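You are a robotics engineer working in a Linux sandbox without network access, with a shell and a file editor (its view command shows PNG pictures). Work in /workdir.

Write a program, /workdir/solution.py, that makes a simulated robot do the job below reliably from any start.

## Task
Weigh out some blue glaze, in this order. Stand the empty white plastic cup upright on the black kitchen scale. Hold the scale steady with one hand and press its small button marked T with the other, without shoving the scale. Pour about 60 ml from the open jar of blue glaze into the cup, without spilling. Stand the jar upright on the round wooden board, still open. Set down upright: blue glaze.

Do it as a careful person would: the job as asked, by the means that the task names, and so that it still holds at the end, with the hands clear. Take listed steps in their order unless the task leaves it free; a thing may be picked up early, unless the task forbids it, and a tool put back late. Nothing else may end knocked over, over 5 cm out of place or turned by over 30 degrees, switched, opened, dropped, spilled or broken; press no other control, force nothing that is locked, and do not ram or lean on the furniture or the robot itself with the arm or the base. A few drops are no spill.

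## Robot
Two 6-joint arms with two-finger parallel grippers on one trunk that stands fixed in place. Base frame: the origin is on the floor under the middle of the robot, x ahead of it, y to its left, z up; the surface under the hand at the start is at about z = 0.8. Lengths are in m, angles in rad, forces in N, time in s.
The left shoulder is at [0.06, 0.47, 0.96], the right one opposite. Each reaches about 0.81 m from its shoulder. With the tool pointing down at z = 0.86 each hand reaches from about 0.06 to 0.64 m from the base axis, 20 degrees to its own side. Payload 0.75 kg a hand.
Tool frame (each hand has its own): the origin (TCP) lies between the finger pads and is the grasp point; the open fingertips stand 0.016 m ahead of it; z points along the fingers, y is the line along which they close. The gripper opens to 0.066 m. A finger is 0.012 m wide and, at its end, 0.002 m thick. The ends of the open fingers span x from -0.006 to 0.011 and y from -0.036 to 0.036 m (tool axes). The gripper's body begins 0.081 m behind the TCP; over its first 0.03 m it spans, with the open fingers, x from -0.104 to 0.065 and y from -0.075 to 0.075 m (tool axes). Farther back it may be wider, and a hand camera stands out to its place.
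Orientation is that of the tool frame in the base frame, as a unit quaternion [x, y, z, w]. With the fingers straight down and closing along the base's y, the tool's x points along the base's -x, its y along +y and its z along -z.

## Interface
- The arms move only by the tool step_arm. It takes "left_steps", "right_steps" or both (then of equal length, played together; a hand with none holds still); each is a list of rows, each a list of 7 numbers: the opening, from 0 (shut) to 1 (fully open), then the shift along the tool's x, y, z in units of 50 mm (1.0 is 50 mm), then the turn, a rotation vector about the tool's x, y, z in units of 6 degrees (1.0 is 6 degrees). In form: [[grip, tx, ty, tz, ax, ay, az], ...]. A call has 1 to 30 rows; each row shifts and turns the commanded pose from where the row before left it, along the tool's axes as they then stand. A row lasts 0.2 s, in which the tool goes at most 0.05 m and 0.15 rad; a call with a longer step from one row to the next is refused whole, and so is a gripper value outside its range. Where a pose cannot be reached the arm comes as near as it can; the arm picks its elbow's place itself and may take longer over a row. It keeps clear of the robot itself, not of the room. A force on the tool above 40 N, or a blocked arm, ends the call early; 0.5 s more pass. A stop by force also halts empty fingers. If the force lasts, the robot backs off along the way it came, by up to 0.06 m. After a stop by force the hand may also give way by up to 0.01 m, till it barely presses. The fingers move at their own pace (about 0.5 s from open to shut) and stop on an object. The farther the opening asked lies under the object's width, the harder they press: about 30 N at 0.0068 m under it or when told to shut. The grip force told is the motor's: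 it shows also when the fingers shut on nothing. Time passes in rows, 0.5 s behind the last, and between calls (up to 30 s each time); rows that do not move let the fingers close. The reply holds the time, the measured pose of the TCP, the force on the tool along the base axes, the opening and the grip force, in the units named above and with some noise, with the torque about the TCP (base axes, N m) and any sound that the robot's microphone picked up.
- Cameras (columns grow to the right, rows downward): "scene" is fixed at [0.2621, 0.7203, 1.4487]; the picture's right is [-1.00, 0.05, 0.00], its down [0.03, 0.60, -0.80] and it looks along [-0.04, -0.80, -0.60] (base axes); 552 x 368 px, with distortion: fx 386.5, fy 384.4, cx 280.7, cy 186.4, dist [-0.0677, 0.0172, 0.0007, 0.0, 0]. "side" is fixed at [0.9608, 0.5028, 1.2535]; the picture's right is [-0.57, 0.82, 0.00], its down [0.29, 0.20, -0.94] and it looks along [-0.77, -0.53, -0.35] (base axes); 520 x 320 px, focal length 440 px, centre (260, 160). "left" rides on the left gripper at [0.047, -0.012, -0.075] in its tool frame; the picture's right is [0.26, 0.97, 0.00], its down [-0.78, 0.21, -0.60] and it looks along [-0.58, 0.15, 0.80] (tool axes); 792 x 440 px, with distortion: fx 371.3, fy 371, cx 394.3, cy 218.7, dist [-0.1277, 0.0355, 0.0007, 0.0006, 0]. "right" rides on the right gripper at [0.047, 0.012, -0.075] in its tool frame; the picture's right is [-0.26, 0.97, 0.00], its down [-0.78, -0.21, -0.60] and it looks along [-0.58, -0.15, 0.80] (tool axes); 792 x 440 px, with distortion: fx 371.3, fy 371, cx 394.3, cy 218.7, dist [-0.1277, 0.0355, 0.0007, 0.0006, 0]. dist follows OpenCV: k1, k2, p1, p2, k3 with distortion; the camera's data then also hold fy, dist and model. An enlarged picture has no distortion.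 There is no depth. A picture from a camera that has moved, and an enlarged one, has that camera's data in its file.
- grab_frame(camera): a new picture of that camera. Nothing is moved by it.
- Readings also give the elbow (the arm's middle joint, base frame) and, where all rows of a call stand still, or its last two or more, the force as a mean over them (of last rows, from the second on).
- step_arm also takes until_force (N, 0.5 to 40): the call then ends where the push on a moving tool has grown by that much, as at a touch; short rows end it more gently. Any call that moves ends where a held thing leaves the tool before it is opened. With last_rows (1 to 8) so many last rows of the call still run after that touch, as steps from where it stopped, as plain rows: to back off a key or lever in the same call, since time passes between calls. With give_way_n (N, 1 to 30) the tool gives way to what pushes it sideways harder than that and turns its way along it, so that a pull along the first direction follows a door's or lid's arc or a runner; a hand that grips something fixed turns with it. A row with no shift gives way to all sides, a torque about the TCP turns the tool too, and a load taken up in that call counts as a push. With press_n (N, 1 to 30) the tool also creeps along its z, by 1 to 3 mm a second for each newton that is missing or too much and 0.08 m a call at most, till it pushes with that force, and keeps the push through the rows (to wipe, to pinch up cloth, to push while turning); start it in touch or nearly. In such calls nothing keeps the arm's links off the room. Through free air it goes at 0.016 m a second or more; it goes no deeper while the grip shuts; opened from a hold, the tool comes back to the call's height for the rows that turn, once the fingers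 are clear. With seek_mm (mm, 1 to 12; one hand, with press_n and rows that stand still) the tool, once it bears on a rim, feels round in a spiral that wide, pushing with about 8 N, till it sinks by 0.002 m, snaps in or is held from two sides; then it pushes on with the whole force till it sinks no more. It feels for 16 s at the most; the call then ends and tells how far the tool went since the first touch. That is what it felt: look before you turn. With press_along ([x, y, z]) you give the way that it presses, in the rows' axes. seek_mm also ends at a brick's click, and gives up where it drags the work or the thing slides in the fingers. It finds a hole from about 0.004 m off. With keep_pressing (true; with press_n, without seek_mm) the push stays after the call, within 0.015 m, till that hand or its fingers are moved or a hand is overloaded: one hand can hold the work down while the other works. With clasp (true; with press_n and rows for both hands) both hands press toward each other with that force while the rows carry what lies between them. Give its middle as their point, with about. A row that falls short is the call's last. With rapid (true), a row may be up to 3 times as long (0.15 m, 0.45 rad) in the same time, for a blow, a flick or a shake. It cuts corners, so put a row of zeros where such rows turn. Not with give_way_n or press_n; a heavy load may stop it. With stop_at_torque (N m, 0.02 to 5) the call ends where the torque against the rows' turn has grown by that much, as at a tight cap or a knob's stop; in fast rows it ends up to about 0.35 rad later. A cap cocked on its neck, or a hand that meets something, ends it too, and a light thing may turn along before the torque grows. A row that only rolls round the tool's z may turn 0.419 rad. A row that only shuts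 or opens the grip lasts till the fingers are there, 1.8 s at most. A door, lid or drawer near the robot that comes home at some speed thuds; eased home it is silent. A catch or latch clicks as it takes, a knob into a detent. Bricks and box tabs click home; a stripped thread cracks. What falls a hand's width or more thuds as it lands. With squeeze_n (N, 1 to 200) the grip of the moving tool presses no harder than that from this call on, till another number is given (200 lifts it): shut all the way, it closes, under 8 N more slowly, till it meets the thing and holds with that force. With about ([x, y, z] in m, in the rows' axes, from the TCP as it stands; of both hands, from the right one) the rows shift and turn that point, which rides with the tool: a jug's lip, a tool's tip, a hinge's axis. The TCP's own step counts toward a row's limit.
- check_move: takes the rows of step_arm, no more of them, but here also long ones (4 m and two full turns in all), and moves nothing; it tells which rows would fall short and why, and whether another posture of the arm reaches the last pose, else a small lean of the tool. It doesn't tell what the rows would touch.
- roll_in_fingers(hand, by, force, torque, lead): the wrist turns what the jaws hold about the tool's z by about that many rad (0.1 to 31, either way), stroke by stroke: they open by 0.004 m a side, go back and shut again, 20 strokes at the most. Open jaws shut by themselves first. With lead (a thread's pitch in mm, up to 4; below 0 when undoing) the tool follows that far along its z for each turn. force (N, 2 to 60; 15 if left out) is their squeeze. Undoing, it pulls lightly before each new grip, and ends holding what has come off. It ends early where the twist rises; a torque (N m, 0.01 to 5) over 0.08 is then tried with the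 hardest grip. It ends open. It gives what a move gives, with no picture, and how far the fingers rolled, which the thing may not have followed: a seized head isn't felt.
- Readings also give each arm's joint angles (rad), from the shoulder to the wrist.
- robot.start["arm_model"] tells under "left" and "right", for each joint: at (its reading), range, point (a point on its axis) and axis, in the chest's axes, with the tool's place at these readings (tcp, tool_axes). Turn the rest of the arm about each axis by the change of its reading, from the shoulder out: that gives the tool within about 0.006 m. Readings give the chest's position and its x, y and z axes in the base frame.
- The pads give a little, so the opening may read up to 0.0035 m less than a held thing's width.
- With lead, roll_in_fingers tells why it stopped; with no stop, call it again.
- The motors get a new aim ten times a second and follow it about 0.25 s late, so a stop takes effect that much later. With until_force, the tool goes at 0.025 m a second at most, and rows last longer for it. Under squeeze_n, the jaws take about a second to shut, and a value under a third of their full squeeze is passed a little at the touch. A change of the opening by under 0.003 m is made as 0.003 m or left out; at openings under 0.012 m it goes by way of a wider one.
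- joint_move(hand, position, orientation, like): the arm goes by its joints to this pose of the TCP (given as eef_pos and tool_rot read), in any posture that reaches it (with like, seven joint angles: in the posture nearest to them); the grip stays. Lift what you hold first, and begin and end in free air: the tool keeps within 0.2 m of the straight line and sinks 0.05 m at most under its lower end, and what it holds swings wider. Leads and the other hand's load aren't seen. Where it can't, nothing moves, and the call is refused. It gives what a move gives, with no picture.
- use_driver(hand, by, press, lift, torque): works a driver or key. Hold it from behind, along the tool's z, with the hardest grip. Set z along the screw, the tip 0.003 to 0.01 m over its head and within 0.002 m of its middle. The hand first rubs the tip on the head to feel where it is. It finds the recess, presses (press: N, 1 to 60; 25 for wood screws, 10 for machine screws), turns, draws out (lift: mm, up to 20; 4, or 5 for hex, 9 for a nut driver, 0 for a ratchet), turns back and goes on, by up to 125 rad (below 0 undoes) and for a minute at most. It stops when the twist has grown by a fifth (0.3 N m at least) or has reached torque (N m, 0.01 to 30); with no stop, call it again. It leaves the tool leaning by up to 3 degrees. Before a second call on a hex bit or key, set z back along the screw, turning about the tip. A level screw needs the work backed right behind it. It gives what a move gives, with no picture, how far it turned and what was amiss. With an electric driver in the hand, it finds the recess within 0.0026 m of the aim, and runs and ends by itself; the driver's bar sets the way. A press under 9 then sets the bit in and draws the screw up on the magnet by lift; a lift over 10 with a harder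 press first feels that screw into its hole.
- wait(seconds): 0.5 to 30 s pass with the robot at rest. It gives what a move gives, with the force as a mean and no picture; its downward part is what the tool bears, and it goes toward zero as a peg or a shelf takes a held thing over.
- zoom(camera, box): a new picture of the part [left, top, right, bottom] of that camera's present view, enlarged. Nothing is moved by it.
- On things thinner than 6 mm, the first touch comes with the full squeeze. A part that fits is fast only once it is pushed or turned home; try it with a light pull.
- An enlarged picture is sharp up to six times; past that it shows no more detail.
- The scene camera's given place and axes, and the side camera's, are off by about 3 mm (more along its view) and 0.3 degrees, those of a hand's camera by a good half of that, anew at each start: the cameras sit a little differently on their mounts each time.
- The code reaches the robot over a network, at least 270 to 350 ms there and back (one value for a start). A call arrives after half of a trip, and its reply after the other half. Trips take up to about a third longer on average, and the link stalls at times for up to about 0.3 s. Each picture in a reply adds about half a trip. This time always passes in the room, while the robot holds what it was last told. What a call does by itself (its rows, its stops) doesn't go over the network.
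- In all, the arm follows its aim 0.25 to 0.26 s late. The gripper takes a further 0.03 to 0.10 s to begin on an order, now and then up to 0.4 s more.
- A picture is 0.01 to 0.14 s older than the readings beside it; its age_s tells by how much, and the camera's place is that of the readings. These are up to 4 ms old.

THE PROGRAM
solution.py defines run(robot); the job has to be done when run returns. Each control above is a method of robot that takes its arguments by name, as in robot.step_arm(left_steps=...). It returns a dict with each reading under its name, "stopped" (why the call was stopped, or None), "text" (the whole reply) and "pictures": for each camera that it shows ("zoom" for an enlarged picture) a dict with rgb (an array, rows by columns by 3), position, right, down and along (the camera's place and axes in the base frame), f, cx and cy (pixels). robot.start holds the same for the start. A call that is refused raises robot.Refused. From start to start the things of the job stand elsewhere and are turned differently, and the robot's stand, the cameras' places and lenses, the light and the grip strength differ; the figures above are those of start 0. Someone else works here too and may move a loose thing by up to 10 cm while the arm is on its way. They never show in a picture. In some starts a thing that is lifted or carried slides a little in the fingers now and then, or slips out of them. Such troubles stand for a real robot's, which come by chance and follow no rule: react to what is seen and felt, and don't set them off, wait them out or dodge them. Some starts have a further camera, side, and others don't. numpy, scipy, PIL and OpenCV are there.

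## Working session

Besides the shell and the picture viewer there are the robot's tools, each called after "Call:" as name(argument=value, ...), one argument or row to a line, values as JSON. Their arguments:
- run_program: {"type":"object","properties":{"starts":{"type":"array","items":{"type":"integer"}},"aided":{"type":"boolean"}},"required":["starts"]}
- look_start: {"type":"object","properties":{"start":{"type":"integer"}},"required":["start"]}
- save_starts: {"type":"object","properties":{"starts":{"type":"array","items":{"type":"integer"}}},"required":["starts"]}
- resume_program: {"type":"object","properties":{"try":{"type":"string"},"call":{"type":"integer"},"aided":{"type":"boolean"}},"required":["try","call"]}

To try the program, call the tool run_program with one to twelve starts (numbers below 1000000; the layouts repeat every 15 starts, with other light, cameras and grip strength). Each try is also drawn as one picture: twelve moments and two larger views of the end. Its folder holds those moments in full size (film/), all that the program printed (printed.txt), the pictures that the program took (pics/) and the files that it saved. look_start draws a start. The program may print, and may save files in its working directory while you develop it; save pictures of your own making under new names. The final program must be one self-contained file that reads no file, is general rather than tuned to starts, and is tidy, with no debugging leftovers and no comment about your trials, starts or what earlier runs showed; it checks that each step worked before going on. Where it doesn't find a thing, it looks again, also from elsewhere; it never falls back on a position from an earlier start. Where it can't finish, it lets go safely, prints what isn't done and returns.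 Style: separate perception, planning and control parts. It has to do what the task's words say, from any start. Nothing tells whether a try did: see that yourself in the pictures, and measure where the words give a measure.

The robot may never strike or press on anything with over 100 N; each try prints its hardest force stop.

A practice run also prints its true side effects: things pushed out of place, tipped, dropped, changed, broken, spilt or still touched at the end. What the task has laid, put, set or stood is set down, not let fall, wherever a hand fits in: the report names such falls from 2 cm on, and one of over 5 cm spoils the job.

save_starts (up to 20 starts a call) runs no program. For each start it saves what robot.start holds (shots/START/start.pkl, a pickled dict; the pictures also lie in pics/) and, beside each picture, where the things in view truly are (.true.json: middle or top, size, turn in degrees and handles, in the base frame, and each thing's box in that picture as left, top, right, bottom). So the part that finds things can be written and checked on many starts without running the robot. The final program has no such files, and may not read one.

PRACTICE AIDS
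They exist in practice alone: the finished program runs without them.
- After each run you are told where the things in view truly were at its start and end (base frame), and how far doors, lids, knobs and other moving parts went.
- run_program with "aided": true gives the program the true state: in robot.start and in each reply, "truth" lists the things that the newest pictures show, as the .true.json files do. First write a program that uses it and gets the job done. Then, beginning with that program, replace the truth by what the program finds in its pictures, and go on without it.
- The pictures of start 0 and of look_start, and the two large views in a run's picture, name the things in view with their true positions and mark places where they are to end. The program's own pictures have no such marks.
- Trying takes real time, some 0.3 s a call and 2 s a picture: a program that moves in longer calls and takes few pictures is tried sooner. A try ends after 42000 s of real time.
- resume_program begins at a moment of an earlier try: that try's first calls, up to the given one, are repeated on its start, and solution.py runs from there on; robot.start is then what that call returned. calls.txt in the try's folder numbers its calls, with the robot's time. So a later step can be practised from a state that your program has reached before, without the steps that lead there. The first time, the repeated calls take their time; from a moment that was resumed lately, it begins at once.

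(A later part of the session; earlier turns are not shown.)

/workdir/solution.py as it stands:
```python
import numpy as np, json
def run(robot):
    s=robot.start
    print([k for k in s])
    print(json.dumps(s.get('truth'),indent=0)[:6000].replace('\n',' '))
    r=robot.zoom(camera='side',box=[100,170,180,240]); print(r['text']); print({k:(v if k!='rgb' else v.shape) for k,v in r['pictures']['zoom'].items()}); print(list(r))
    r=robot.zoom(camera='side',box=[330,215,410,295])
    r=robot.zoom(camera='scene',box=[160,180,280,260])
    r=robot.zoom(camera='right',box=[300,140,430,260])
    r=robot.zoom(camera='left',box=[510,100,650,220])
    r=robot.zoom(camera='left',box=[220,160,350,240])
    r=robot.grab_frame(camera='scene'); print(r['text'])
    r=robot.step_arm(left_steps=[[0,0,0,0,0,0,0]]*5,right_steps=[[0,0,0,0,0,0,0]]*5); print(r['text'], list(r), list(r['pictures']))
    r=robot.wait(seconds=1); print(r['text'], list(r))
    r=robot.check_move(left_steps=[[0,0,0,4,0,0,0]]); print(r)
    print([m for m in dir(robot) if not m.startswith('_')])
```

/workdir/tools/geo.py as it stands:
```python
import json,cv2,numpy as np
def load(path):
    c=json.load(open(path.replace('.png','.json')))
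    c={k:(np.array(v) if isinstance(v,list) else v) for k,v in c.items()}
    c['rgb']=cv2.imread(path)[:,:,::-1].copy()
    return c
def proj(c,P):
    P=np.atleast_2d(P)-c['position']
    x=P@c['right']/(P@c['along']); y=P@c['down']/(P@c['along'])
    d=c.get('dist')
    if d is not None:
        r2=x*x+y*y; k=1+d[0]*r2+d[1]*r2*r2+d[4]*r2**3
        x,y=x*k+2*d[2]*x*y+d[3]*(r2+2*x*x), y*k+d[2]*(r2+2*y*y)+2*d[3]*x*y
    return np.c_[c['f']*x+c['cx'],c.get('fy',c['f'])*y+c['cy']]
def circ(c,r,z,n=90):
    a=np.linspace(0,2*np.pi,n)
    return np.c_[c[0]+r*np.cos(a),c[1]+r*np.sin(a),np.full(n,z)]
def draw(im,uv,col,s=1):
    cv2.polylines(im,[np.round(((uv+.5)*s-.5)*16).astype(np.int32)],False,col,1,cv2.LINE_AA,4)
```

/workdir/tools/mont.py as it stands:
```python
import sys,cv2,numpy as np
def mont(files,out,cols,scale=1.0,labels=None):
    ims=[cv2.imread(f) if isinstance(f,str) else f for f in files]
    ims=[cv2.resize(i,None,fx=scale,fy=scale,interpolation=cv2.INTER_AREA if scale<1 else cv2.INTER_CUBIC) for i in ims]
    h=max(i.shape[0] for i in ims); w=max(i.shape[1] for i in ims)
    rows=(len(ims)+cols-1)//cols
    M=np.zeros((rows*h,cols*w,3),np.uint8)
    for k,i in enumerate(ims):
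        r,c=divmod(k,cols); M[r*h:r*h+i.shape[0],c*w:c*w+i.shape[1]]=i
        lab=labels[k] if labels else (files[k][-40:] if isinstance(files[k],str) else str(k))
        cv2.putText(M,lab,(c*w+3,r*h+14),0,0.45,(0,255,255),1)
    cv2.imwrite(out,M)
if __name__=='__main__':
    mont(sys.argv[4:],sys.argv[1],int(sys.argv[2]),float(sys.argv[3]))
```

View /workdir/view/a.png

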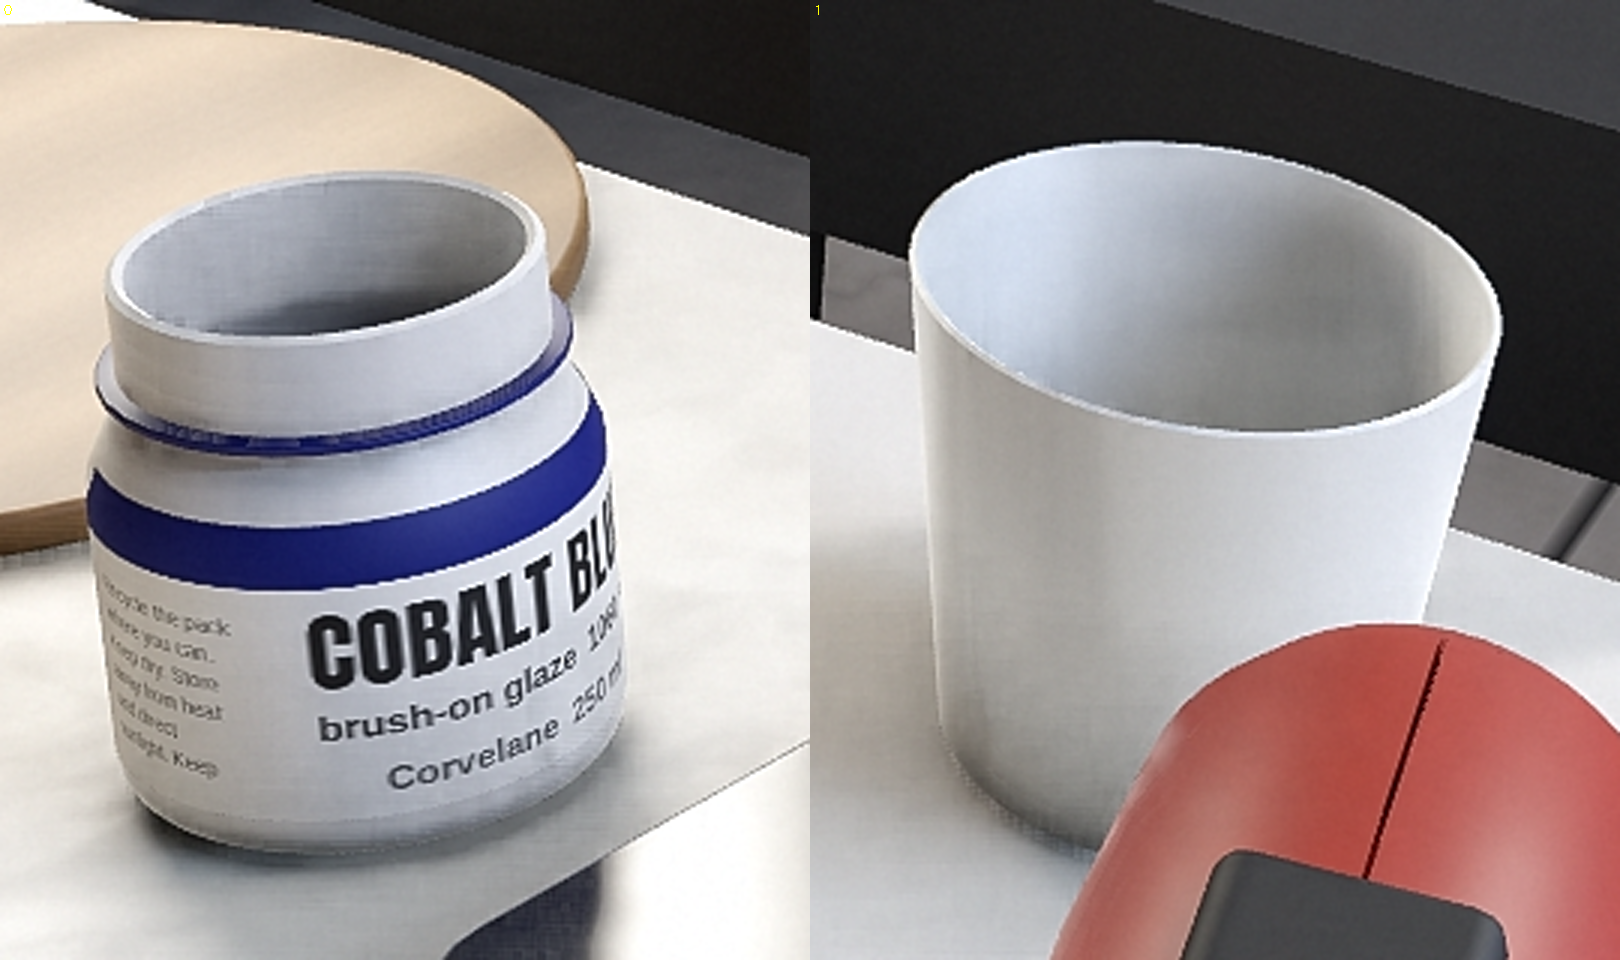

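```bash
cd /workdir; cat > /tmp/a.py <<'E'
import sys; sys.path.insert(0,'tools')
from geo import *
from scipy.optimize import least_squares
from scipy.spatial.transform import Rotation as R
for s in range(20):
  for cam in ['left','right','scene']:
    c=load(f'shots/{s}/pics/000_{cam}.png'); T=json.load(open(f'shots/{s}/pics/000_{cam}.true.json'))['things']
    out=[]
    for t in T:
        if 'box' in t and t['name'] in('scale tare button','small ball of soft clay','large ball of soft clay','wooden rib'):
            b=t['box']; uv=proj(c,t['centre'])[0]
            out.append((t['name'][:7],np.round(np.degrees((np.array([b[0]+b[2],b[1]+b[3]])/2-uv)/c['f']),1).tolist()))
    print(s,cam,out)
E
python3 /tmp/a.py
```

```text
0 left [('scale t', [0.4, 1.0]), ('large b', [0.0, 1.1]), ('wooden ', [-0.1, 1.3]), ('small b', [0.2, 0.6])]
0 right [('large b', [-1.9, 1.8]), ('small b', [-0.7, 1.5])]
0 scene [('scale t', [0.2, 0.1]), ('large b', [0.2, 0.2]), ('wooden ', [0.6, -0.0]), ('small b', [0.2, 0.0])]
1 left [('wooden ', [0.8, -1.7]), ('large b', [1.3, -1.9])]
1 right [('large b', [1.5, 0.2]), ('small b', [3.9, -0.9])]
1 scene [('scale t', [-0.0, 0.1]), ('wooden ', [-0.1, 0.1]), ('large b', [-0.1, 0.1]), ('small b', [0.1, 0.2])]
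2 left [('scale t', [3.1, 3.8]), ('large b', [-1.0, 3.5]), ('small b', [-1.1, 2.7]), ('wooden ', [-1.1, 4.4])]
2 right [('large b', [2.5, -0.1]), ('small b', [-0.4, -1.7])]
2 scene [('scale t', [-0.3, 0.0]), ('large b', [-0.4, -0.4]), ('small b', [-0.4, -0.6]), ('wooden ', [-0.4, -0.4])]
3 left [('large b', [-2.8, -0.9]), ('wooden ', [-3.0, -0.1])]
3 right [('scale t', [-0.2, -2.1]), ('small b', [0.7, -2.1])]
3 scene [('scale t', [0.1, 0.2]), ('large b', [0.2, -0.1]), ('small b', [0.1, 0.1])]
4 left [('scale t', [-0.6, -1.8]), ('small b', [1.9, -0.5]), ('large b', [-0.6, -1.9]), ('wooden ', [-1.0, -2.3])]
4 right [('scale t', [-0.7, -0.1]), ('small b', [-2.5, -1.2])]
4 scene [('scale t', [-0.2, -0.1]), ('small b', [-0.1, -0.1]), ('large b', [-0.1, -0.2]), ('wooden ', [-0.4, -0.1])]
5 left [('scale t', [1.4, 2.6]), ('large b', [1.0, 2.4]), ('small b', [1.0, 2.0])]
5 right [('large b', [-5.3, 2.4]), ('small b', [-2.7, 1.2])]
5 scene [('large b', [0.2, 0.0]), ('small b', [0.4, 0.2])]
6 left [('large b', [-2.7, -1.9]), ('small b', [-0.7, -0.1]), ('wooden ', [-2.9, -2.3])]
6 right [('large b', [-4.9, -0.9]), ('small b', [-1.8, -3.0])]
6 scene [('scale t', [-0.3, -0.2]), ('large b', [-0.2, -0.2]), ('small b', [-0.1, -0.1]), ('wooden ', [-0.4, -0.1])]
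7 left [('large b', [1.4, 1.7]), ('wooden ', [0.9, 0.7]), ('small b', [3.4, 3.0])]
7 right [('small b', [-0.9, 2.4])]
7 scene [('large b', [-0.0, -0.2]), ('wooden ', [-0.3, -0.3]), ('small b', [-0.0, -0.4])]
8 left [('scale t', [-0.5, 1.4]), ('wooden ', [-0.2, -0.3]), ('large b', [0.1, 0.4])]
8 right [('scale t', [-1.1, 10.4]), ('small b', [-1.5, 4.4]), ('wooden ', [-2.4, 6.5]), ('large b', [-1.8, 4.8])]
8 scene [('scale t', [-0.1, 0.1]), ('small b', [-0.1, 0.3]), ('large b', [-0.2, -0.3])]
9 left [('scale t', [0.8, 6.7]), ('large b', [-0.5, 5.6]), ('small b', [-0.8, 5.3]), ('wooden ', [-0.4, 5.5])]
9 right [('large b', [3.3, -2.0]), ('small b', [0.7, 0.2])]
9 scene [('scale t', [0.3, -0.0]), ('large b', [0.3, -0.1]), ('small b', [0.4, 0.0]), ('wooden ', [0.1, 0.0])]
10 left [('scale t', [-1.0, 0.1]), ('small b', [1.8, 0.3]), ('large b', [0.7, -0.4]), ('wooden ', [0.3, -1.4])]
10 right [('small b', [1.8, -0.3])]
10 scene [('scale t', [0.0, 0.3]), ('small b', [0.0, 0.2]), ('large b', [0.0, 0.3])]
11 left [('large b', [1.4, -4.8]), ('small b', [1.3, -4.2]), ('wooden ', [1.0, -5.8])]
11 right [('large b', [3.0, 0.7]), ('small b', [1.7, -0.4])]
11 scene [('scale t', [0.2, -0.1]), ('large b', [0.2, 0.1]), ('small b', [0.3, 0.1]), ('wooden ', [0.2, -0.0])]
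12 left [('scale t', [-0.9, 1.4]), ('large b', [-0.8, 1.4]), ('wooden ', [-1.0, 0.8])]
12 right [('scale t', [0.9, 0.9]), ('small b', [0.3, 0.4])]
12 scene [('scale t', [0.3, 0.1]), ('small b', [0.2, -0.1]), ('large b', [0.2, 0.1])]
13 left [('large b', [1.0, -1.6]), ('small b', [1.5, -1.9]), ('wooden ', [0.3, -1.3])]
13 right [('small b', [-2.1, 1.0])]
13 scene [('scale t', [-0.3, 0.2]), ('large b', [-0.2, 0.4]), ('small b', [-0.3, 0.1])]
14 left [('large b', [-0.4, -2.0]), ('wooden ', [-0.8, -2.2])]
14 right [('scale t', [0.1, 2.4]), ('small b', [-1.3, 2.0])]
14 scene [('scale t', [-0.2, 0.1]), ('large b', [-0.1, 0.1]), ('small b', [-0.1, 0.3]), ('wooden ', [-0.4, 0.3])]
15 left [('scale t', [0.1, 0.9]), ('large b', [-0.4, 0.8]), ('small b', [0.1, 0.3]), ('wooden ', [-0.8, 1.1])]
15 right [('large b', [-2.9, 2.6]), ('small b', [-0.2, 1.6]), ('wooden ', [-2.8, 5.5])]
15 scene [('scale t', [-0.1, -0.1]), ('large b', [-0.1, -0.0]), ('small b', [-0.1, -0.1]), ('wooden ', [0.0, -1.8])]
16 left [('scale t', [2.0, -1.0]), ('small b', [2.9, -1.6]), ('large b', [1.5, -1.5]), ('wooden ', [0.7, -1.1])]
16 right [('small b', [3.5, -0.9])]
16 scene [('scale t', [0.4, -0.1]), ('small b', [0.6, -0.2]), ('large b', [0.4, -0.1])]
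17 left [('scale t', [2.6, 4.1]), ('large b', [-1.2, 3.3]), ('small b', [-1.2, 2.7]), ('wooden ', [-1.4, 4.1])]
17 right [('small b', [-0.1, -1.0])]
17 scene [('scale t', [-0.0, -0.1]), ('large b', [-0.2, -0.1]), ('small b', [-0.0, -0.2])]
18 left [('large b', [-2.6, -0.6]), ('small b', [-1.1, -0.8]), ('wooden ', [-2.8, 0.1])]
18 right [('small b', [-0.0, -2.0]), ('wooden ', [2.5, -5.6])]
18 scene [('scale t', [-0.1, -0.0]), ('large b', [-0.1, -0.1]), ('small b', [-0.0, -0.1]), ('wooden ', [-0.3, -0.1])]
19 left [('scale t', [-0.6, -1.5]), ('small b', [1.6, -0.3]), ('large b', [-0.5, -1.4]), ('wooden ', [-0.7, -1.8])]
19 right [('scale t', [0.5, 2.0])]
19 scene [('scale t', [-0.2, 0.1]), ('small b', [-0.1, 0.1]), ('large b', [-0.1, 0.1]), ('wooden ', [-0.3, 0.2])]
```

```bash
cd /workdir; mkdir -p exp; cat > exp/base.py <<'E'
import numpy as np, json, pickle, cv2, time
from scipy.spatial.transform import Rotation as Rot
np.set_printoptions(precision=4,suppress=True,linewidth=160)
def rv(v): return Rot.from_rotvec(v).as_matrix()
def lg(R): return Rot.from_matrix(R).as_rotvec()
DOWN=np.diag([-1.,1,-1])
def Rz(d): return rv([0,0,np.radians(d)])
def Rx(d): return rv([np.radians(d),0,0])
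def Ry(d): return rv([0,np.radians(d),0])
class Kin:
    def __init__(s,start,hand):
        m=start['arm_model'][hand]; ix=[0,1,3,4,5,6]
        C=np.array(start['chest axes']).T; o=np.array(start['chest position'])
        s.ix=ix; s.q0=np.array(m['at'])[ix]; s.lim=np.array(m['range'])[ix]
        s.pt=np.array(m['point'])[ix]@C.T+o; s.ax=np.array(m['axis'])[ix]@C.T
        s.ax/=np.linalg.norm(s.ax,axis=1)[:,None]
        s.p0=C@np.array(m['tcp'])+o; s.R0=Rot.from_matrix(C@np.array(m['tool_axes']).T).as_matrix()
    def fk(s,q,full=False):
        R=np.eye(3); t=np.zeros(3); P=[];A=[]
        for a,p,d in zip(s.ax,s.pt,q-s.q0):
            P.append(R@p+t);A.append(R@a)
            Q=rv(a*d); t=R@(p-Q@p)+t; R=R@Q
        p=R@s.p0+t
        if full: return p,R@s.R0,np.array(P),np.array(A)
        return p,R@s.R0
    def jac(s,q):
        p,R,P,A=s.fk(q,True)
        return np.vstack([np.cross(A,p-P).T,A.T])
    def ik(s,p,R,q):
        q=np.array(q,float)
        for i in range(60):
            pp,RR=s.fk(q); e=np.r_[p-pp,lg(R@RR.T)*.3]
            if np.linalg.norm(e)<1e-5: break
            J=s.jac(q); J[3:]*=.3
            dq=J.T@np.linalg.solve(J@J.T+1e-4*np.eye(6),e)
            q=np.clip(q+dq*min(1,.4/np.abs(dq).max()),s.lim[:,0],s.lim[:,1])
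        return q,np.linalg.norm(e)
class Bot:
    def __init__(s,robot):
        s.robot=robot; s.r=robot.start; s.grip={'left':1.,'right':1.}; s.log=[]; s.truth={}
        for h in s.grip:
            g=s.r[h+'_finger_gap']; s.grip[h]=1. if g>.064 else (0. if s.r[h+'_finger_force']>5 else g/.066)
        s.note(s.r); s.n=0
    def note(s,r):
        if 'left_eef_pos' in r: s.r=r
        for t in r.get('truth',[]): s.truth[t['name']]=t
    def pose(s,h): return np.array(s.r[h+'_eef_pos']),Rot.from_quat(s.r[h+'_tool_rot']).as_matrix()
    def q(s,h): return np.array(s.r[h+'_joint angles'])[[0,1,3,4,5,6]]
    def rows(s,h,p,R,n,grip=None,ease=True):
        p0,R0=s.pose(h); w=lg(R0.T@R); g=s.grip[h] if grip is None else grip
        u=np.linspace(0,1,n+1)
        if ease and n>3: u=.5*u+.5*(3*u*u-2*u**3)
        out=[]
        for a,b in zip(u[:-1],u[1:]):
            Ra=R0@rv(w*a)
            out.append([float(g),*(Ra.T@(p-p0)*(b-a)/.05).tolist(),*(np.degrees(w*(b-a))/6).tolist()])
        return out
    def move(s,goals,v=.03,w=.1,hold=0,show=True,**kw):
        n=1
        for h,g in goals.items():
            p0,R0=s.pose(h); n=max(n,int(np.ceil(np.linalg.norm(g[0]-p0)/v)),int(np.ceil(np.linalg.norm(lg(R0.T@g[1]))/w)))
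        rows={}
        for h,g in goals.items():
            if len(g)>2: s.grip[h]=g[2]
            rows[h]=s.rows(h,np.array(g[0]),g[1],n)+[[s.grip[h],0,0,0,0,0,0]]*hold
        n+=hold
        for k in range(0,n,30):
            r=s.robot.step_arm(**{h+'_steps':x[k:k+30] for h,x in rows.items()},**kw); s.note(r)
            if r['stopped']: print('STOP',r['stopped']); break
        if show:
          for h,g in goals.items():
            p,R=s.pose(h); print(f"t={s.r['time_s']} {h} err mm",np.round((p-g[0])*1000,1),'deg',np.round(np.degrees(lg(R@g[1].T)),1),'F',s.r[h+'_wrist_force'],'gap',s.r[h+'_finger_gap'],s.r[h+'_finger_force'],'q',s.q(h))
        return r
    def shut(s,h,g,**kw):
        s.grip[h]=g; r=s.robot.step_arm(**{h+'_steps':[[g,0,0,0,0,0,0]]},**kw); s.note(r); print('grip',h,g,r[h+'_finger_gap'],r[h+'_finger_force'],r['stopped']); return r
    def pic(s,cam,box=None,tag=''):
        r=s.robot.grab_frame(camera=cam) if box is None else s.robot.zoom(camera=cam,box=[int(x) for x in box]); s.note(r)
        c=r['pictures'][cam if box is None else 'zoom']; s.n+=1
        s.log.append(dict(cam=cam,box=box,tag=tag,pic=c,read={k:v for k,v in s.r.items() if k not in('pictures','text')},truth=dict(s.truth)))
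        return c
    def save(s):
        pickle.dump(dict(log=s.log,start={k:v for k,v in s.robot.start.items()}),open('log.pkl','wb'))
def proj(c,P):
    P=np.atleast_2d(P)-c['position']
    x=P@c['right']/(P@c['along']); y=P@c['down']/(P@c['along'])
    d=c.get('dist')
    if d is not None:
        r2=x*x+y*y; k=1+d[0]*r2+d[1]*r2*r2+d[4]*r2**3
        x,y=x*k+2*d[2]*x*y+d[3]*(r2+2*x*x), y*k+d[2]*(r2+2*y*y)+2*d[3]*x*y
    return np.c_[c['f']*x+c['cx'],c.get('fy',c['f'])*y+c['cy']]
E
cat > /tmp/a.py <<'E'
exec(open('exp/base.py').read())
s=pickle.load(open('shots/0/start.pkl','rb'))
K=Kin(s,'right')
print(K.fk(K.q0))
# pour postures
for cup in [(0.29,-0.025),(0.39,-0.03),(0.36,0.05)]:
 for az in [150,165,180,195,210]:
  for sgn in [1,-1]:
    d=np.array([np.cos(np.radians(az)),np.sin(np.radians(az)),0]); z=np.array([0,0,-1.]); y=sgn*d; R0=np.c_[np.cross(y,z),y,z]
    ax=np.cross([0,0,1.],d); q=K.q0.copy()
    lip=np.array([*cup,0.93])-0.01*d
    out=[]
    q[5]+= lg(DOWN.T@R0)[2]*(-1)
    for th in range(0,91,5):
        Q=rv(ax*np.radians(th)); q,e=K.ik(lip+Q@(-0.062*d),Q@R0,q)
        if th in(0,45,65,85): out.append((np.round(q[3:],2).tolist(),round(e,3)))
    print(cup,az,sgn,'toolx',np.round(R0[:2,0],1),out)
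E
python3 /tmp/a.py
```

```text
(array([ 0.2706, -0.1046,  1.1156]), array([[-1.    , -0.0022, -0.0063],
       [-0.0022,  1.    , -0.007 ],
       [ 0.0063, -0.007 , -1.    ]]))
(0.29, -0.025) 150 1 toolx [-0.5 -0.9] [([-0.0, 1.39, -0.1], np.float64(0.0)), ([-0.76, 1.58, 0.29], np.float64(0.0)), ([-1.06, 1.74, 0.39], np.float64(0.0)), ([-1.34, 1.9, 0.43], np.float64(0.0))]
(0.29, -0.025) 150 -1 toolx [0.5 0.9] [([0.0, 1.39, -3.05], np.float64(0.056)), ([-0.76, 1.58, -2.85], np.float64(0.0)), ([-1.06, 1.74, -2.75], np.float64(0.0)), ([-1.34, 1.9, -2.71], np.float64(0.0))]
(0.29, -0.025) 165 1 toolx [-0.3 -1. ] [([-0.0, 1.44, -0.35], np.float64(0.0)), ([-0.81, 1.36, 0.16], np.float64(0.0)), ([-1.14, 1.48, 0.37], np.float64(0.0)), ([-1.42, 1.66, 0.53], np.float64(0.0))]
(0.29, -0.025) 165 -1 toolx [0.3 1. ] [([0.0, 1.44, -3.05], np.float64(0.132)), ([-0.81, 1.36, -2.98], np.float64(0.0)), ([-1.14, 1.48, -2.77], np.float64(0.0)), ([-1.42, 1.66, -2.61], np.float64(0.0))]
(0.29, -0.025) 180 1 toolx [-0. -1.] [([-0.0, 1.5, -0.6], np.float64(0.0)), ([-0.84, 1.14, 0.01], np.float64(0.0)), ([-1.24, 1.22, 0.36], np.float64(0.0)), ([-1.56, 1.44, 0.63], np.float64(0.0))]
(0.29, -0.025) 180 -1 toolx [0. 1.] [([0.0, 1.5, -3.05], np.float64(0.205)), ([-0.84, 1.14, -3.05], np.float64(0.023)), ([-1.24, 1.22, -2.78], np.float64(0.0)), ([-1.56, 1.43, -2.51], np.float64(0.0))]
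(0.29, -0.025) 195 1 toolx [ 0.3 -1. ] [([-0.0, 1.56, 3.05], np.float64(0.717)), ([-0.84, 0.91, -0.17], np.float64(0.0)), ([-1.38, 0.96, 0.36], np.float64(0.0)), ([-1.77, 1.22, 0.75], np.float64(0.0))]
(0.29, -0.025) 195 -1 toolx [-0.3  1. ] [([0.0, 1.56, 2.31], np.float64(0.0)), ([-0.84, 0.91, 2.98], np.float64(0.0)), ([-1.38, 0.96, 3.05], np.float64(0.133)), ([-1.77, 1.22, 3.05], np.float64(0.25))]
(0.29, -0.025) 210 1 toolx [ 0.5 -0.9] [([-0.0, 1.62, 3.05], np.float64(0.647)), ([-0.71, 0.75, 3.05], np.float64(0.832)), ([-1.57, 0.69, 0.39], np.float64(0.0)), ([-2.08, 1.03, 0.92], np.float64(0.0))]
(0.29, -0.025) 210 -1 toolx [-0.5  0.9] [([0.0, 1.62, 2.07], np.float64(0.0)), ([-0.77, 0.69, 2.74], np.float64(0.0)), ([-1.57, 0.68, 3.05], np.float64(0.142)), ([-2.07, 1.02, 3.05], np.float64(0.3))]
(0.39, -0.03) 150 1 toolx [-0.5 -0.9] [([-0.0, 1.62, -0.25], np.float64(0.0)), ([-0.78, 1.54, 0.09], np.float64(0.0)), ([-1.12, 1.62, 0.23], np.float64(0.0)), ([-1.42, 1.75, 0.33], np.float64(0.0))]
(0.39, -0.03) 150 -1 toolx [0.5 0.9] [([0.0, 1.62, -3.05], np.float64(0.101)), ([-0.78, 1.54, -3.05], np.float64(0.001)), ([-1.12, 1.62, -2.91], np.float64(0.0)), ([-1.42, 1.74, -2.82], np.float64(0.0))]
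(0.39, -0.03) 165 1 toolx [-0.3 -1. ] [([-0.0, 1.8, -0.5], np.float64(0.0)), ([-0.8, 1.3, -0.04], np.float64(0.0)), ([-1.18, 1.34, 0.24], np.float64(0.0)), ([-1.51, 1.49, 0.47], np.float64(0.0))]
(0.39, -0.03) 165 -1 toolx [0.3 1. ] [([0.0, 1.8, -3.05], np.float64(0.176)), ([-0.8, 1.29, -3.05], np.float64(0.039)), ([-1.18, 1.34, -2.9], np.float64(0.0)), ([-1.51, 1.49, -2.68], np.float64(0.0))]
(0.39, -0.03) 180 1 toolx [-0. -1.] [([-0.0, 1.72, -0.74], np.float64(0.015)), ([-0.87, 2.2, -1.26], np.float64(0.298)), ([-1.22, 2.05, -1.65], np.float64(0.402)), ([-1.39, 1.85, -2.2], np.float64(0.574))]
(0.39, -0.03) 180 -1 toolx [0. 1.] [([0.0, 1.88, -3.05], np.float64(0.249)), ([-0.79, 1.06, -3.05], np.float64(0.087)), ([-1.28, 1.06, -2.9], np.float64(0.0)), ([-1.68, 1.26, -2.54], np.float64(0.0))]
(0.39, -0.03) 195 1 toolx [ 0.3 -1. ] [([-0.02, 1.79, 3.05], np.float64(0.675)), ([0.87, 1.52, 3.05], np.float64(0.572)), ([1.17, 1.17, 3.05], np.float64(0.498)), ([1.84, 1.53, 3.05], np.float64(0.609))]
(0.39, -0.03) 195 -1 toolx [-0.3  1. ] [([0.0, 1.9, 2.16], np.float64(0.03)), ([-0.67, 2.2, 1.6], np.float64(0.347)), ([-1.01, 2.2, 1.19], np.float64(0.495)), ([-1.24, 2.13, 0.74], np.float64(0.651))]
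(0.39, -0.03) 210 1 toolx [ 0.5 -0.9] [([-0.02, 1.86, 3.05], np.float64(0.606)), ([1.25, 1.79, 3.05], np.float64(0.592)), ([1.22, 1.68, 3.05], np.float64(0.537)), ([1.25, 1.54, 3.05], np.float64(0.492))]
(0.39, -0.03) 210 -1 toolx [-0.5  0.9] [([0.0, 1.71, 1.93], np.float64(0.034)), ([-0.41, 2.2, 1.46], np.float64(0.361)), ([-0.4, 2.2, 1.05], np.float64(0.506)), ([-0.24, 2.2, 0.87], np.float64(0.617))]
(0.36, 0.05) 150 1 toolx [-0.5 -0.9] [([-0.0, 1.92, -0.12], np.float64(0.025)), ([-0.82, 1.9, -0.13], np.float64(0.025)), ([-1.17, 1.89, -0.13], np.float64(0.028)), ([-1.53, 1.88, -0.14], np.float64(0.04))]
(0.36, 0.05) 150 -1 toolx [0.5 0.9] [([0.0, 1.92, -3.05], np.float64(0.067)), ([-0.82, 1.9, -3.05], np.float64(0.039)), ([-1.17, 1.89, -3.05], np.float64(0.047)), ([-1.53, 1.88, -3.05], np.float64(0.059))]
(0.36, 0.05) 165 1 toolx [-0.3 -1. ] [([-0.0, 1.89, -0.37], np.float64(0.043)), ([-0.79, 1.73, -0.32], np.float64(0.0)), ([-1.17, 1.76, -0.45], np.float64(0.061)), ([-1.53, 1.67, -0.59], np.float64(0.126))]
(0.36, 0.05) 165 -1 toolx [0.3 1. ] [([0.0, 1.89, -3.05], np.float64(0.145)), ([-0.78, 1.61, -3.05], np.float64(0.087)), ([-1.14, 1.54, -3.05], np.float64(0.018)), ([-1.48, 1.6, -2.94], np.float64(0.0))]
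(0.36, 0.05) 180 1 toolx [-0. -1.] [([-0.0, 1.88, -0.62], np.float64(0.058)), ([-0.74, 1.82, -0.74], np.float64(0.121)), ([-1.11, 1.83, -1.06], np.float64(0.226)), ([-1.36, 1.66, -1.48], np.float64(0.355))]
(0.36, 0.05) 180 -1 toolx [0. 1.] [([0.01, 1.9, -3.05], np.float64(0.221)), ([-0.75, 1.29, -3.05], np.float64(0.108)), ([-1.18, 1.22, -3.05], np.float64(0.001)), ([-1.58, 1.33, -2.75], np.float64(0.0))]
(0.36, 0.05) 195 1 toolx [ 0.3 -1. ] [([-0.0, 1.81, 3.05], np.float64(0.714)), ([1.11, 1.99, 3.05], np.float64(0.733)), ([0.83, 1.46, 3.05], np.float64(0.58)), ([1.72, 1.34, 3.05], np.float64(0.591))]
(0.36, 0.05) 195 -1 toolx [-0.3  1. ] [([0.0, 1.68, 2.28], np.float64(0.067)), ([-0.7, 1.04, 2.7], np.float64(0.0)), ([-1.26, 0.92, 3.05], np.float64(0.054)), ([-1.77, 1.08, 3.05], np.float64(0.194))]
(0.36, 0.05) 210 1 toolx [ 0.5 -0.9] [([0.01, 1.87, 3.05], np.float64(0.642)), ([1.21, 1.78, 3.05], np.float64(0.628)), ([1.19, 1.63, 3.05], np.float64(0.566)), ([1.26, 1.54, 3.05], np.float64(0.53))]
(0.36, 0.05) 210 -1 toolx [-0.5  0.9] [([0.0, 1.87, 2.04], np.float64(0.079)), ([-0.47, 2.06, 1.8], np.float64(0.293)), ([-0.77, 2.2, 1.39], np.float64(0.466)), ([-0.84, 2.2, 0.82], np.float64(0.646))]
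```

```bash
cd /workdir; cat > exp/e1.py <<'E'
def run(robot):
    b=Bot(robot); sc=np.array(b.truth['scale']['centre'])
    c=robot.start['pictures']['scene']; uv=proj(c,sc)[0]
    park={'left':(np.array([.25,.36,1.08]),DOWN@Rz(40)),'right':(np.array([.25,-.36,1.08]),DOWN@Rz(-40))}
    b.move({h:(*park[h],0.) for h in park})
    b.pic('scene',[uv[0]-75,uv[1]-60,uv[0]+75,uv[1]+60])
    rng=np.random.default_rng(0)
    for h,sg in(('left',1),('right',-1)):
        K=Kin(robot.start,h); cam=np.array([.047,-.012*sg,-.075]); look=np.array([-.25,.06*sg,.95]); look/=np.linalg.norm(look)
        n=0
        for az,lean,side,dist in [(0,0,0,.3),(-30,10,0,.28),(-60,15,0,.26),(-60,35,0,.3),(-90,20,0,.25),(-90,0,25,.3),(-45,10,-25,.3),(0,0,-25,.28),(40,0,-20,.27),(0,25,0,.25),(-60,15,0,.2),(-60,15,0,.26)]:
            R=Rz(az*sg)@Ry(-lean)@Rx(side*sg)@DOWN
            p=sc-R@look*dist-R@cam
            q,e=K.ik(p,R,b.q(h))
            if e>.002: print('unreach',az,lean,side,e); continue
            b.move({h:(p,R)})
            b.pic(h,tag='cal')
        b.move({h:park[h]})
    b.save()
E
cat exp/base.py exp/e1.py > solution.py
```

```text
(no output)
```

Call:
run_program(
  starts=[2,9],
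  aided=true,
)

```text
start 2: the program ran to its end; ended at 77 s after 50 calls; force stops 0; side effects: none; picture: runs/003_start2/film.png
truly, at the start (base frame, m): mixing cup middle [0.297, 0.18, 0.838], turned -114.0 degrees; scale pan top [0.391, -0.032, 0.818], turned -91.0 degrees; scale middle [0.373, -0.032, 0.809], turned -91.0 degrees; scale tare button middle [0.286, -0.085, 0.819], slid to -0.0 (shut 0.0, open 0.002); blue glaze jar middle [0.304, -0.183, 0.841], turned 85.0 degrees; wooden bat middle [0.375, -0.36, 0.804], turned -90.0 degrees; rolling pin middle [0.535, -0.34, 0.828], turned -90.0 degrees; large ball of soft clay middle [0.6, 0.06, 0.834]; small ball of soft clay middle [0.61, -0.055, 0.831]; clay board middle [0.605, 0.0, 0.806], turned -88.0 degrees; wooden rib middle [0.58, 0.222, 0.803], turned -20.0 degrees; cut-out clay disc middle [0.63, -0.33, 0.809], turned -90.0 degrees
truly, at the end (base frame, m): mixing cup middle [0.297, 0.18, 0.838], turned -114.0 degrees; scale pan top [0.391, -0.032, 0.818], turned -91.0 degrees; scale middle [0.373, -0.032, 0.809], turned -91.0 degrees; scale tare button middle [0.286, -0.085, 0.819], slid to -0.0 (shut 0.0, open 0.002); blue glaze jar middle [0.304, -0.183, 0.841], turned 85.0 degrees; wooden bat middle [0.375, -0.36, 0.804], turned -90.0 degrees; blue glaze jar lid middle [0.35, -0.56, 0.807], turned -90.0 degrees; rolling pin middle [0.535, -0.34, 0.828], turned -90.0 degrees; cordless drill middle [0.608, 0.399, 0.893], turned 10.0 degrees; wheel speed dial middle [0.52, 0.622, 0.854], turned to 0.0 degrees (shut 0.0, open 240.0)
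truly, parts that move: scale tare button slides from 0 (shut) to 2 (open) mm: -0 at the start, -0 to -0 on the way, -0 at the end; wheel speed dial turns from 0 (shut) to 240 (open) degrees: 0 at the start, 0 to 0 on the way, 0 at the end
 1.438 0.33  1.072 0.749]
t=26.6 left err mm [-1.5  2.  14.5] deg [-1.  -1.  -0.1] F [-7.6, 16.9, -5.6] gap 0.0 17.9 q [ 1.1    0.372  1.306 -0.093  1.1    1.822]
t=29.7 left err mm [ 0.7 -1.   0.1] deg [-0.  -0.1  0.7] F [-5.1, 22.7, -3.9] gap 0.0 18.5 q [ 1.293  0.648  1.021 -0.428  1.368  1.37 ]
t=33.3 left err mm [-1.1 -1.  -5.1] deg [ 0.5 -0.  -0.4] F [-7.7, 11.6, -2.5] gap 0.0 18.5 q [ 1.012  0.585  1.211  0.005  1.093 -0.042]
t=35.2 left err mm [  2.8  -3.4 -10.6] deg [ 0.6  0.6 -0.1] F [11.0, -18.2, 0.6] gap 0.0 17.8 q [ 1.011  0.459  1.264  0.012  1.171 -0.042]
t=39.2 left err mm [-1.4  2.8  6.3] deg [-1.4 -0.5  0.2] F [9.0, -5.4, 4.8] gap 0.0 18.4 q [ 0.499 -0.478  1.943  0.019  1.66  -0.194]
t=42.5 right err mm [ 0.  -1.9  0.9] deg [-0.5  0.   0.5] F [-13.8, -22.5, -9.6] gap 0.0 18.1 q [ 1.002  0.677  0.667 -0.003  1.805  0.993]
t=45.0 right err mm [  1.6   3.1 -13.6] deg [-1.1  0.9 -0.8] F [10.7, 17.6, 3.2] gap 0.0 17.8 q [ 1.044  0.391  1.293 -0.086  1.335  0.546]
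t=47.7 right err mm [-1.4  0.6  1.9] deg [-0.  -0.3  0. ] F [9.6, 14.8, 2.0] gap 0.0 18.4 q [ 0.937  0.243  1.557  0.03   1.08  -0.122]
t=49.9 right err mm [1.  0.4 3.6] deg [ 0.3 -0.3  0.5] F [6.5, 10.4, 0.4] gap 0.0 17.8 q [ 0.876 -0.169  2.194  0.208  0.517 -0.33 ]
t=52.4 right err mm [-3.2 -2.4  7.5] deg [ 1.4 -0.4 -0.2] F [-11.0, -9.0, -3.0] gap 0.0 18.0 q [ 0.759  0.251  1.597  0.305  1.044 -0.932]
t=55.0 right err mm [ 2.8 -1.9  0.1] deg [-0. -0.  0.] F [-3.8, -14.7, -4.0] gap 0.0 18.0 q [ 1.251  0.255  1.496 -0.433  1.274 -0.216]
t=58.8 right err mm [-1.7  1.7  0.3] deg [-0.3 -0.2  0.3] F [-12.0, -8.2, -3.9] gap 0.0 17.8 q [ 0.609  0.311  1.428  0.468  1.342 -0.314]
t=61.9 right err mm [  3.3   1.4 -10.9] deg [-0.9  1.1  0.1] F [12.5, 11.1, 1.3] gap 0.0 18.1 q [0.757 0.202 1.646 0.368 1.038 0.611]
t=64.9 right err mm [-2.1 -2.3 11.3] deg [ 1.  -1.1 -0.5] F [-6.6, -13.4, -3.9] gap 0.0 18.3 q [ 1.031  0.183  1.595 -0.075  0.997  1.766]
t=68.2 right err mm [ 0.9 -0.2 -0.7] deg [-0.1  0.2 -0. ] F [-4.9, -17.0, -2.3] gap 0.0 18.2 q [ 1.253  0.412  1.422 -0.442  1.201  1.393]
t=71.7 right err mm [-1.9  1.   0.8] deg [ 0.1 -0.4 -0.1] F [-9.8, -12.2, -2.8] gap 0.0 18.4 q [ 0.939  0.387  1.522  0.028  0.969 -0.12 ]
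t=73.5 right err mm [  3.2   3.1 -12.1] deg [-1.   0.7  0.5] F [9.4, 13.9, 1.4] gap 0.0 18.1 q [ 0.93   0.284  1.539  0.035  1.082 -0.138]
t=77.0 right err mm [-1.4 -0.8  5. ] deg [ 1.5 -0.3  0.1] F [8.0, 6.0, 6.1] gap 0.0 17.8 q [ 0.508 -0.473  1.943  0.019  1.656 -0.192]

start 9: the program ran to its end; ended at 78 s after 50 calls; force stops 0; side effects: none; picture: runs/003_start9/film.png
truly, at the start (base frame, m): mixing cup middle [0.305, 0.233, 0.838], turned -141.0 degrees; scale pan top [0.358, 0.05, 0.818], turned -90.0 degrees; scale middle [0.34, 0.05, 0.809], turned -90.0 degrees; scale tare button middle [0.254, -0.005, 0.819], slid to -0.0 (shut 0.0, open 0.002); blue glaze jar middle [0.241, -0.123, 0.841], turned 116.0 degrees; wooden bat middle [0.325, -0.31, 0.804], turned -90.0 degrees; rolling pin middle [0.485, -0.29, 0.828], turned -90.0 degrees; large ball of soft clay middle [0.55, 0.11, 0.834]; small ball of soft clay middle [0.56, -0.005, 0.831]; clay board middle [0.555, 0.05, 0.806], turned -88.0 degrees; wooden rib middle [0.53, 0.273, 0.803], turned -20.0 degrees; cut-out clay disc middle [0.58, -0.28, 0.809], turned -90.0 degrees
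truly, at the end (base frame, m): mixing cup middle [0.305, 0.233, 0.838], turned -141.0 degrees; scale pan top [0.358, 0.05, 0.818], turned -90.0 degrees; scale middle [0.34, 0.05, 0.809], turned -90.0 degrees; scale tare button middle [0.254, -0.005, 0.819], slid to -0.0 (shut 0.0, open 0.002); blue glaze jar middle [0.241, -0.123, 0.841], turned 116.0 degrees; wooden bat middle [0.325, -0.31, 0.804], turned -90.0 degrees; blue glaze jar lid middle [0.3, -0.51, 0.807], turned -90.0 degrees; rolling pin middle [0.485, -0.29, 0.828], turned -90.0 degrees; cordless drill middle [0.558, 0.449, 0.893], turned 10.0 degrees; drill trigger middle [0.587, 0.454, 0.915], slid to -0.0 (shut 0.0, open 0.008); drill clutch ring middle [0.613, 0.459, 0.958], turned to 320.4 degrees (shut 0.0, open 320.0); bisque test tile middle [0.47, -0.57, 0.804], turned -90.0 degrees; wooden rib middle [0.53, 0.273, 0.803], turned -20.0 degrees; cut-out clay disc middle [0.58, -0.28, 0.809], turned -90.0 degrees; drill chuck with its bit middle [0.65, 0.465, 0.958], turned to 0.0 degrees (shut 0.0, open 90.0); stirring stick middle [0.25, -0.71, 0.802], turned -92.0 degrees
truly, parts that move: scale tare button slides from 0 (shut) to 2 (open) mm: -0 at the start, -0 to -0 on the way, -0 at the end; drill trigger slides from 0 (shut) to 8 (open) mm: -0 at the start, -0 to -0 on the way, -0 at the end; drill clutch ring turns from 0 (shut) to 320 (open) degrees: 320.4 at the start, 320.4 to 320.4 on the way, 320.4 at the end; drill chuck with its bit turns from 0 (shut) to 90 (open) degrees: 0 at the start, 0 to 0 on the way, 0 at the end
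ft err mm [  2.3  -0.9 -12.2] deg [ 0.8  1.8 -0.2] F [12.6, -10.7, 0.1] gap 0.0 24.8 q [0.778 0.093 1.801 0.382 0.998 0.614]
t=29.0 left err mm [-2.5  3.5 10.8] deg [-1.  -1.4 -0. ] F [-6.7, 12.3, -3.7] gap 0.0 24.6 q [ 1.084  0.075  1.742 -0.105  0.956  1.824]
t=32.2 left err mm [ 0.7 -0.7 -0.6] deg [-0.   0.   0.7] F [-3.2, 15.2, -2.1] gap 0.0 24.7 q [ 1.314  0.33   1.55  -0.456  1.19   1.482]
t=35.9 left err mm [-2.1 -2.9  1.5] deg [ 0.3 -0.1 -0.4] F [-9.4, 12.5, -2.0] gap 0.0 24.6 q [ 0.979  0.293  1.667  0.019  0.927 -0.086]
t=37.7 left err mm [  2.1  -1.7 -11.4] deg [ 1.1  0.6 -0.4] F [7.7, -13.1, -0.8] gap 0.0 24.5 q [ 0.972  0.169  1.702  0.019  1.03  -0.091]
t=41.2 left err mm [-1.3  2.8  0.1] deg [-1.   0.4  0. ] F [4.3, -3.8, -3.7] gap 0.0 24.4 q [ 0.499 -0.469  1.957  0.019  1.653 -0.199]
unreach 0 0 0 0.03716488429708749
t=44.9 right err mm [ 1.9 -2.2 -1.3] deg [-0.3 -0.3  0.1] F [-8.3, -21.2, -7.9] gap 0.0 25.8 q [ 1.176  0.595  0.918 -0.112  1.494  0.651]
t=47.5 right err mm [ -3.9   3.5 -15.4] deg [-1.8  0.4  0.1] F [8.7, 19.6, 2.2] gap 0.0 25.6 q [ 1.105  0.461  1.274 -0.023  1.178  0.061]
t=49.7 right err mm [ 3.  -0.4  2.9] deg [ 0.6 -0.  -0.1] F [7.1, 11.6, 0.6] gap 0.0 25.8 q [ 1.11  -0.007  2.014 -0.066  0.518  0.11 ]
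t=52.3 right err mm [-4.1 -1.9 11.9] deg [ 1.3 -0.5  0.1] F [-10.1, -12.3, -3.0] gap 0.0 25.7 q [ 0.942  0.38   1.388  0.237  1.073 -0.716]
t=55.0 right err mm [ 2.3  0.7 -1.3] deg [-0.1  0.2  0.3] F [-2.4, -19.4, -5.4] gap 0.0 26.2 q [ 1.365  0.525  1.073 -0.426  1.461 -0.182]
t=58.8 right err mm [  1.    1.8 -12. ] deg [-1.3  0.7  0.1] F [12.9, 14.0, 3.7] gap 0.0 26.1 q [ 0.791  0.435  1.272  0.445  1.309 -0.122]
t=62.0 right err mm [ 0.6 -1.2 -0.7] deg [-0.2  0.2 -0.2] F [11.9, 13.7, 2.5] gap 0.0 26.1 q [0.948 0.3   1.473 0.293 1.03  0.841]
t=65.0 right err mm [-0.7 -1.7 13.9] deg [ 1.9 -1.3 -0. ] F [-6.2, -16.5, -5.0] gap 0.0 25.4 q [ 1.18   0.375  1.307 -0.126  1.091  1.916]
t=68.3 right err mm [-0.3  0.6  0.4] deg [-0.2 -0.1 -0.5] F [-4.6, -22.5, -3.7] gap 0.0 25.8 q [ 1.363  0.691  0.941 -0.431  1.435  1.414]
t=72.0 right err mm [ -2.2   0.2 -11.7] deg [-1.1  0.7  0.2] F [-0.9, -1.5, -3.5] gap 0.0 26.0 q [ 1.086  0.593  1.218 -0.009  1.093  0.037]
t=74.1 right err mm [ 2.6  1.8 -3.3] deg [-0.2  0.2  0.2] F [9.3, 17.1, 0.7] gap 0.0 25.8 q [ 1.089  0.44   1.272 -0.01   1.171  0.04 ]
t=78.0 right err mm [-0.7 -2.9  4.1] deg [ 1.6 -0.5 -0.1] F [7.8, 5.3, 4.4] gap 0.0 25.9 q [ 0.496 -0.476  1.95   0.021  1.651 -0.201]
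```

```bash
cd /workdir; ls runs/003_start2; python3 tools/mont.py view/a.png 3 0.7 $(ls runs/003_start2/pics/*left.png | tail -12); ls runs/003_start2/pics/*zoom.png
```

```text
calls.txt
film
film.png
log.pkl
pics
printed.txt
solution.py
runs/003_start2/pics/002_zoom.png
```

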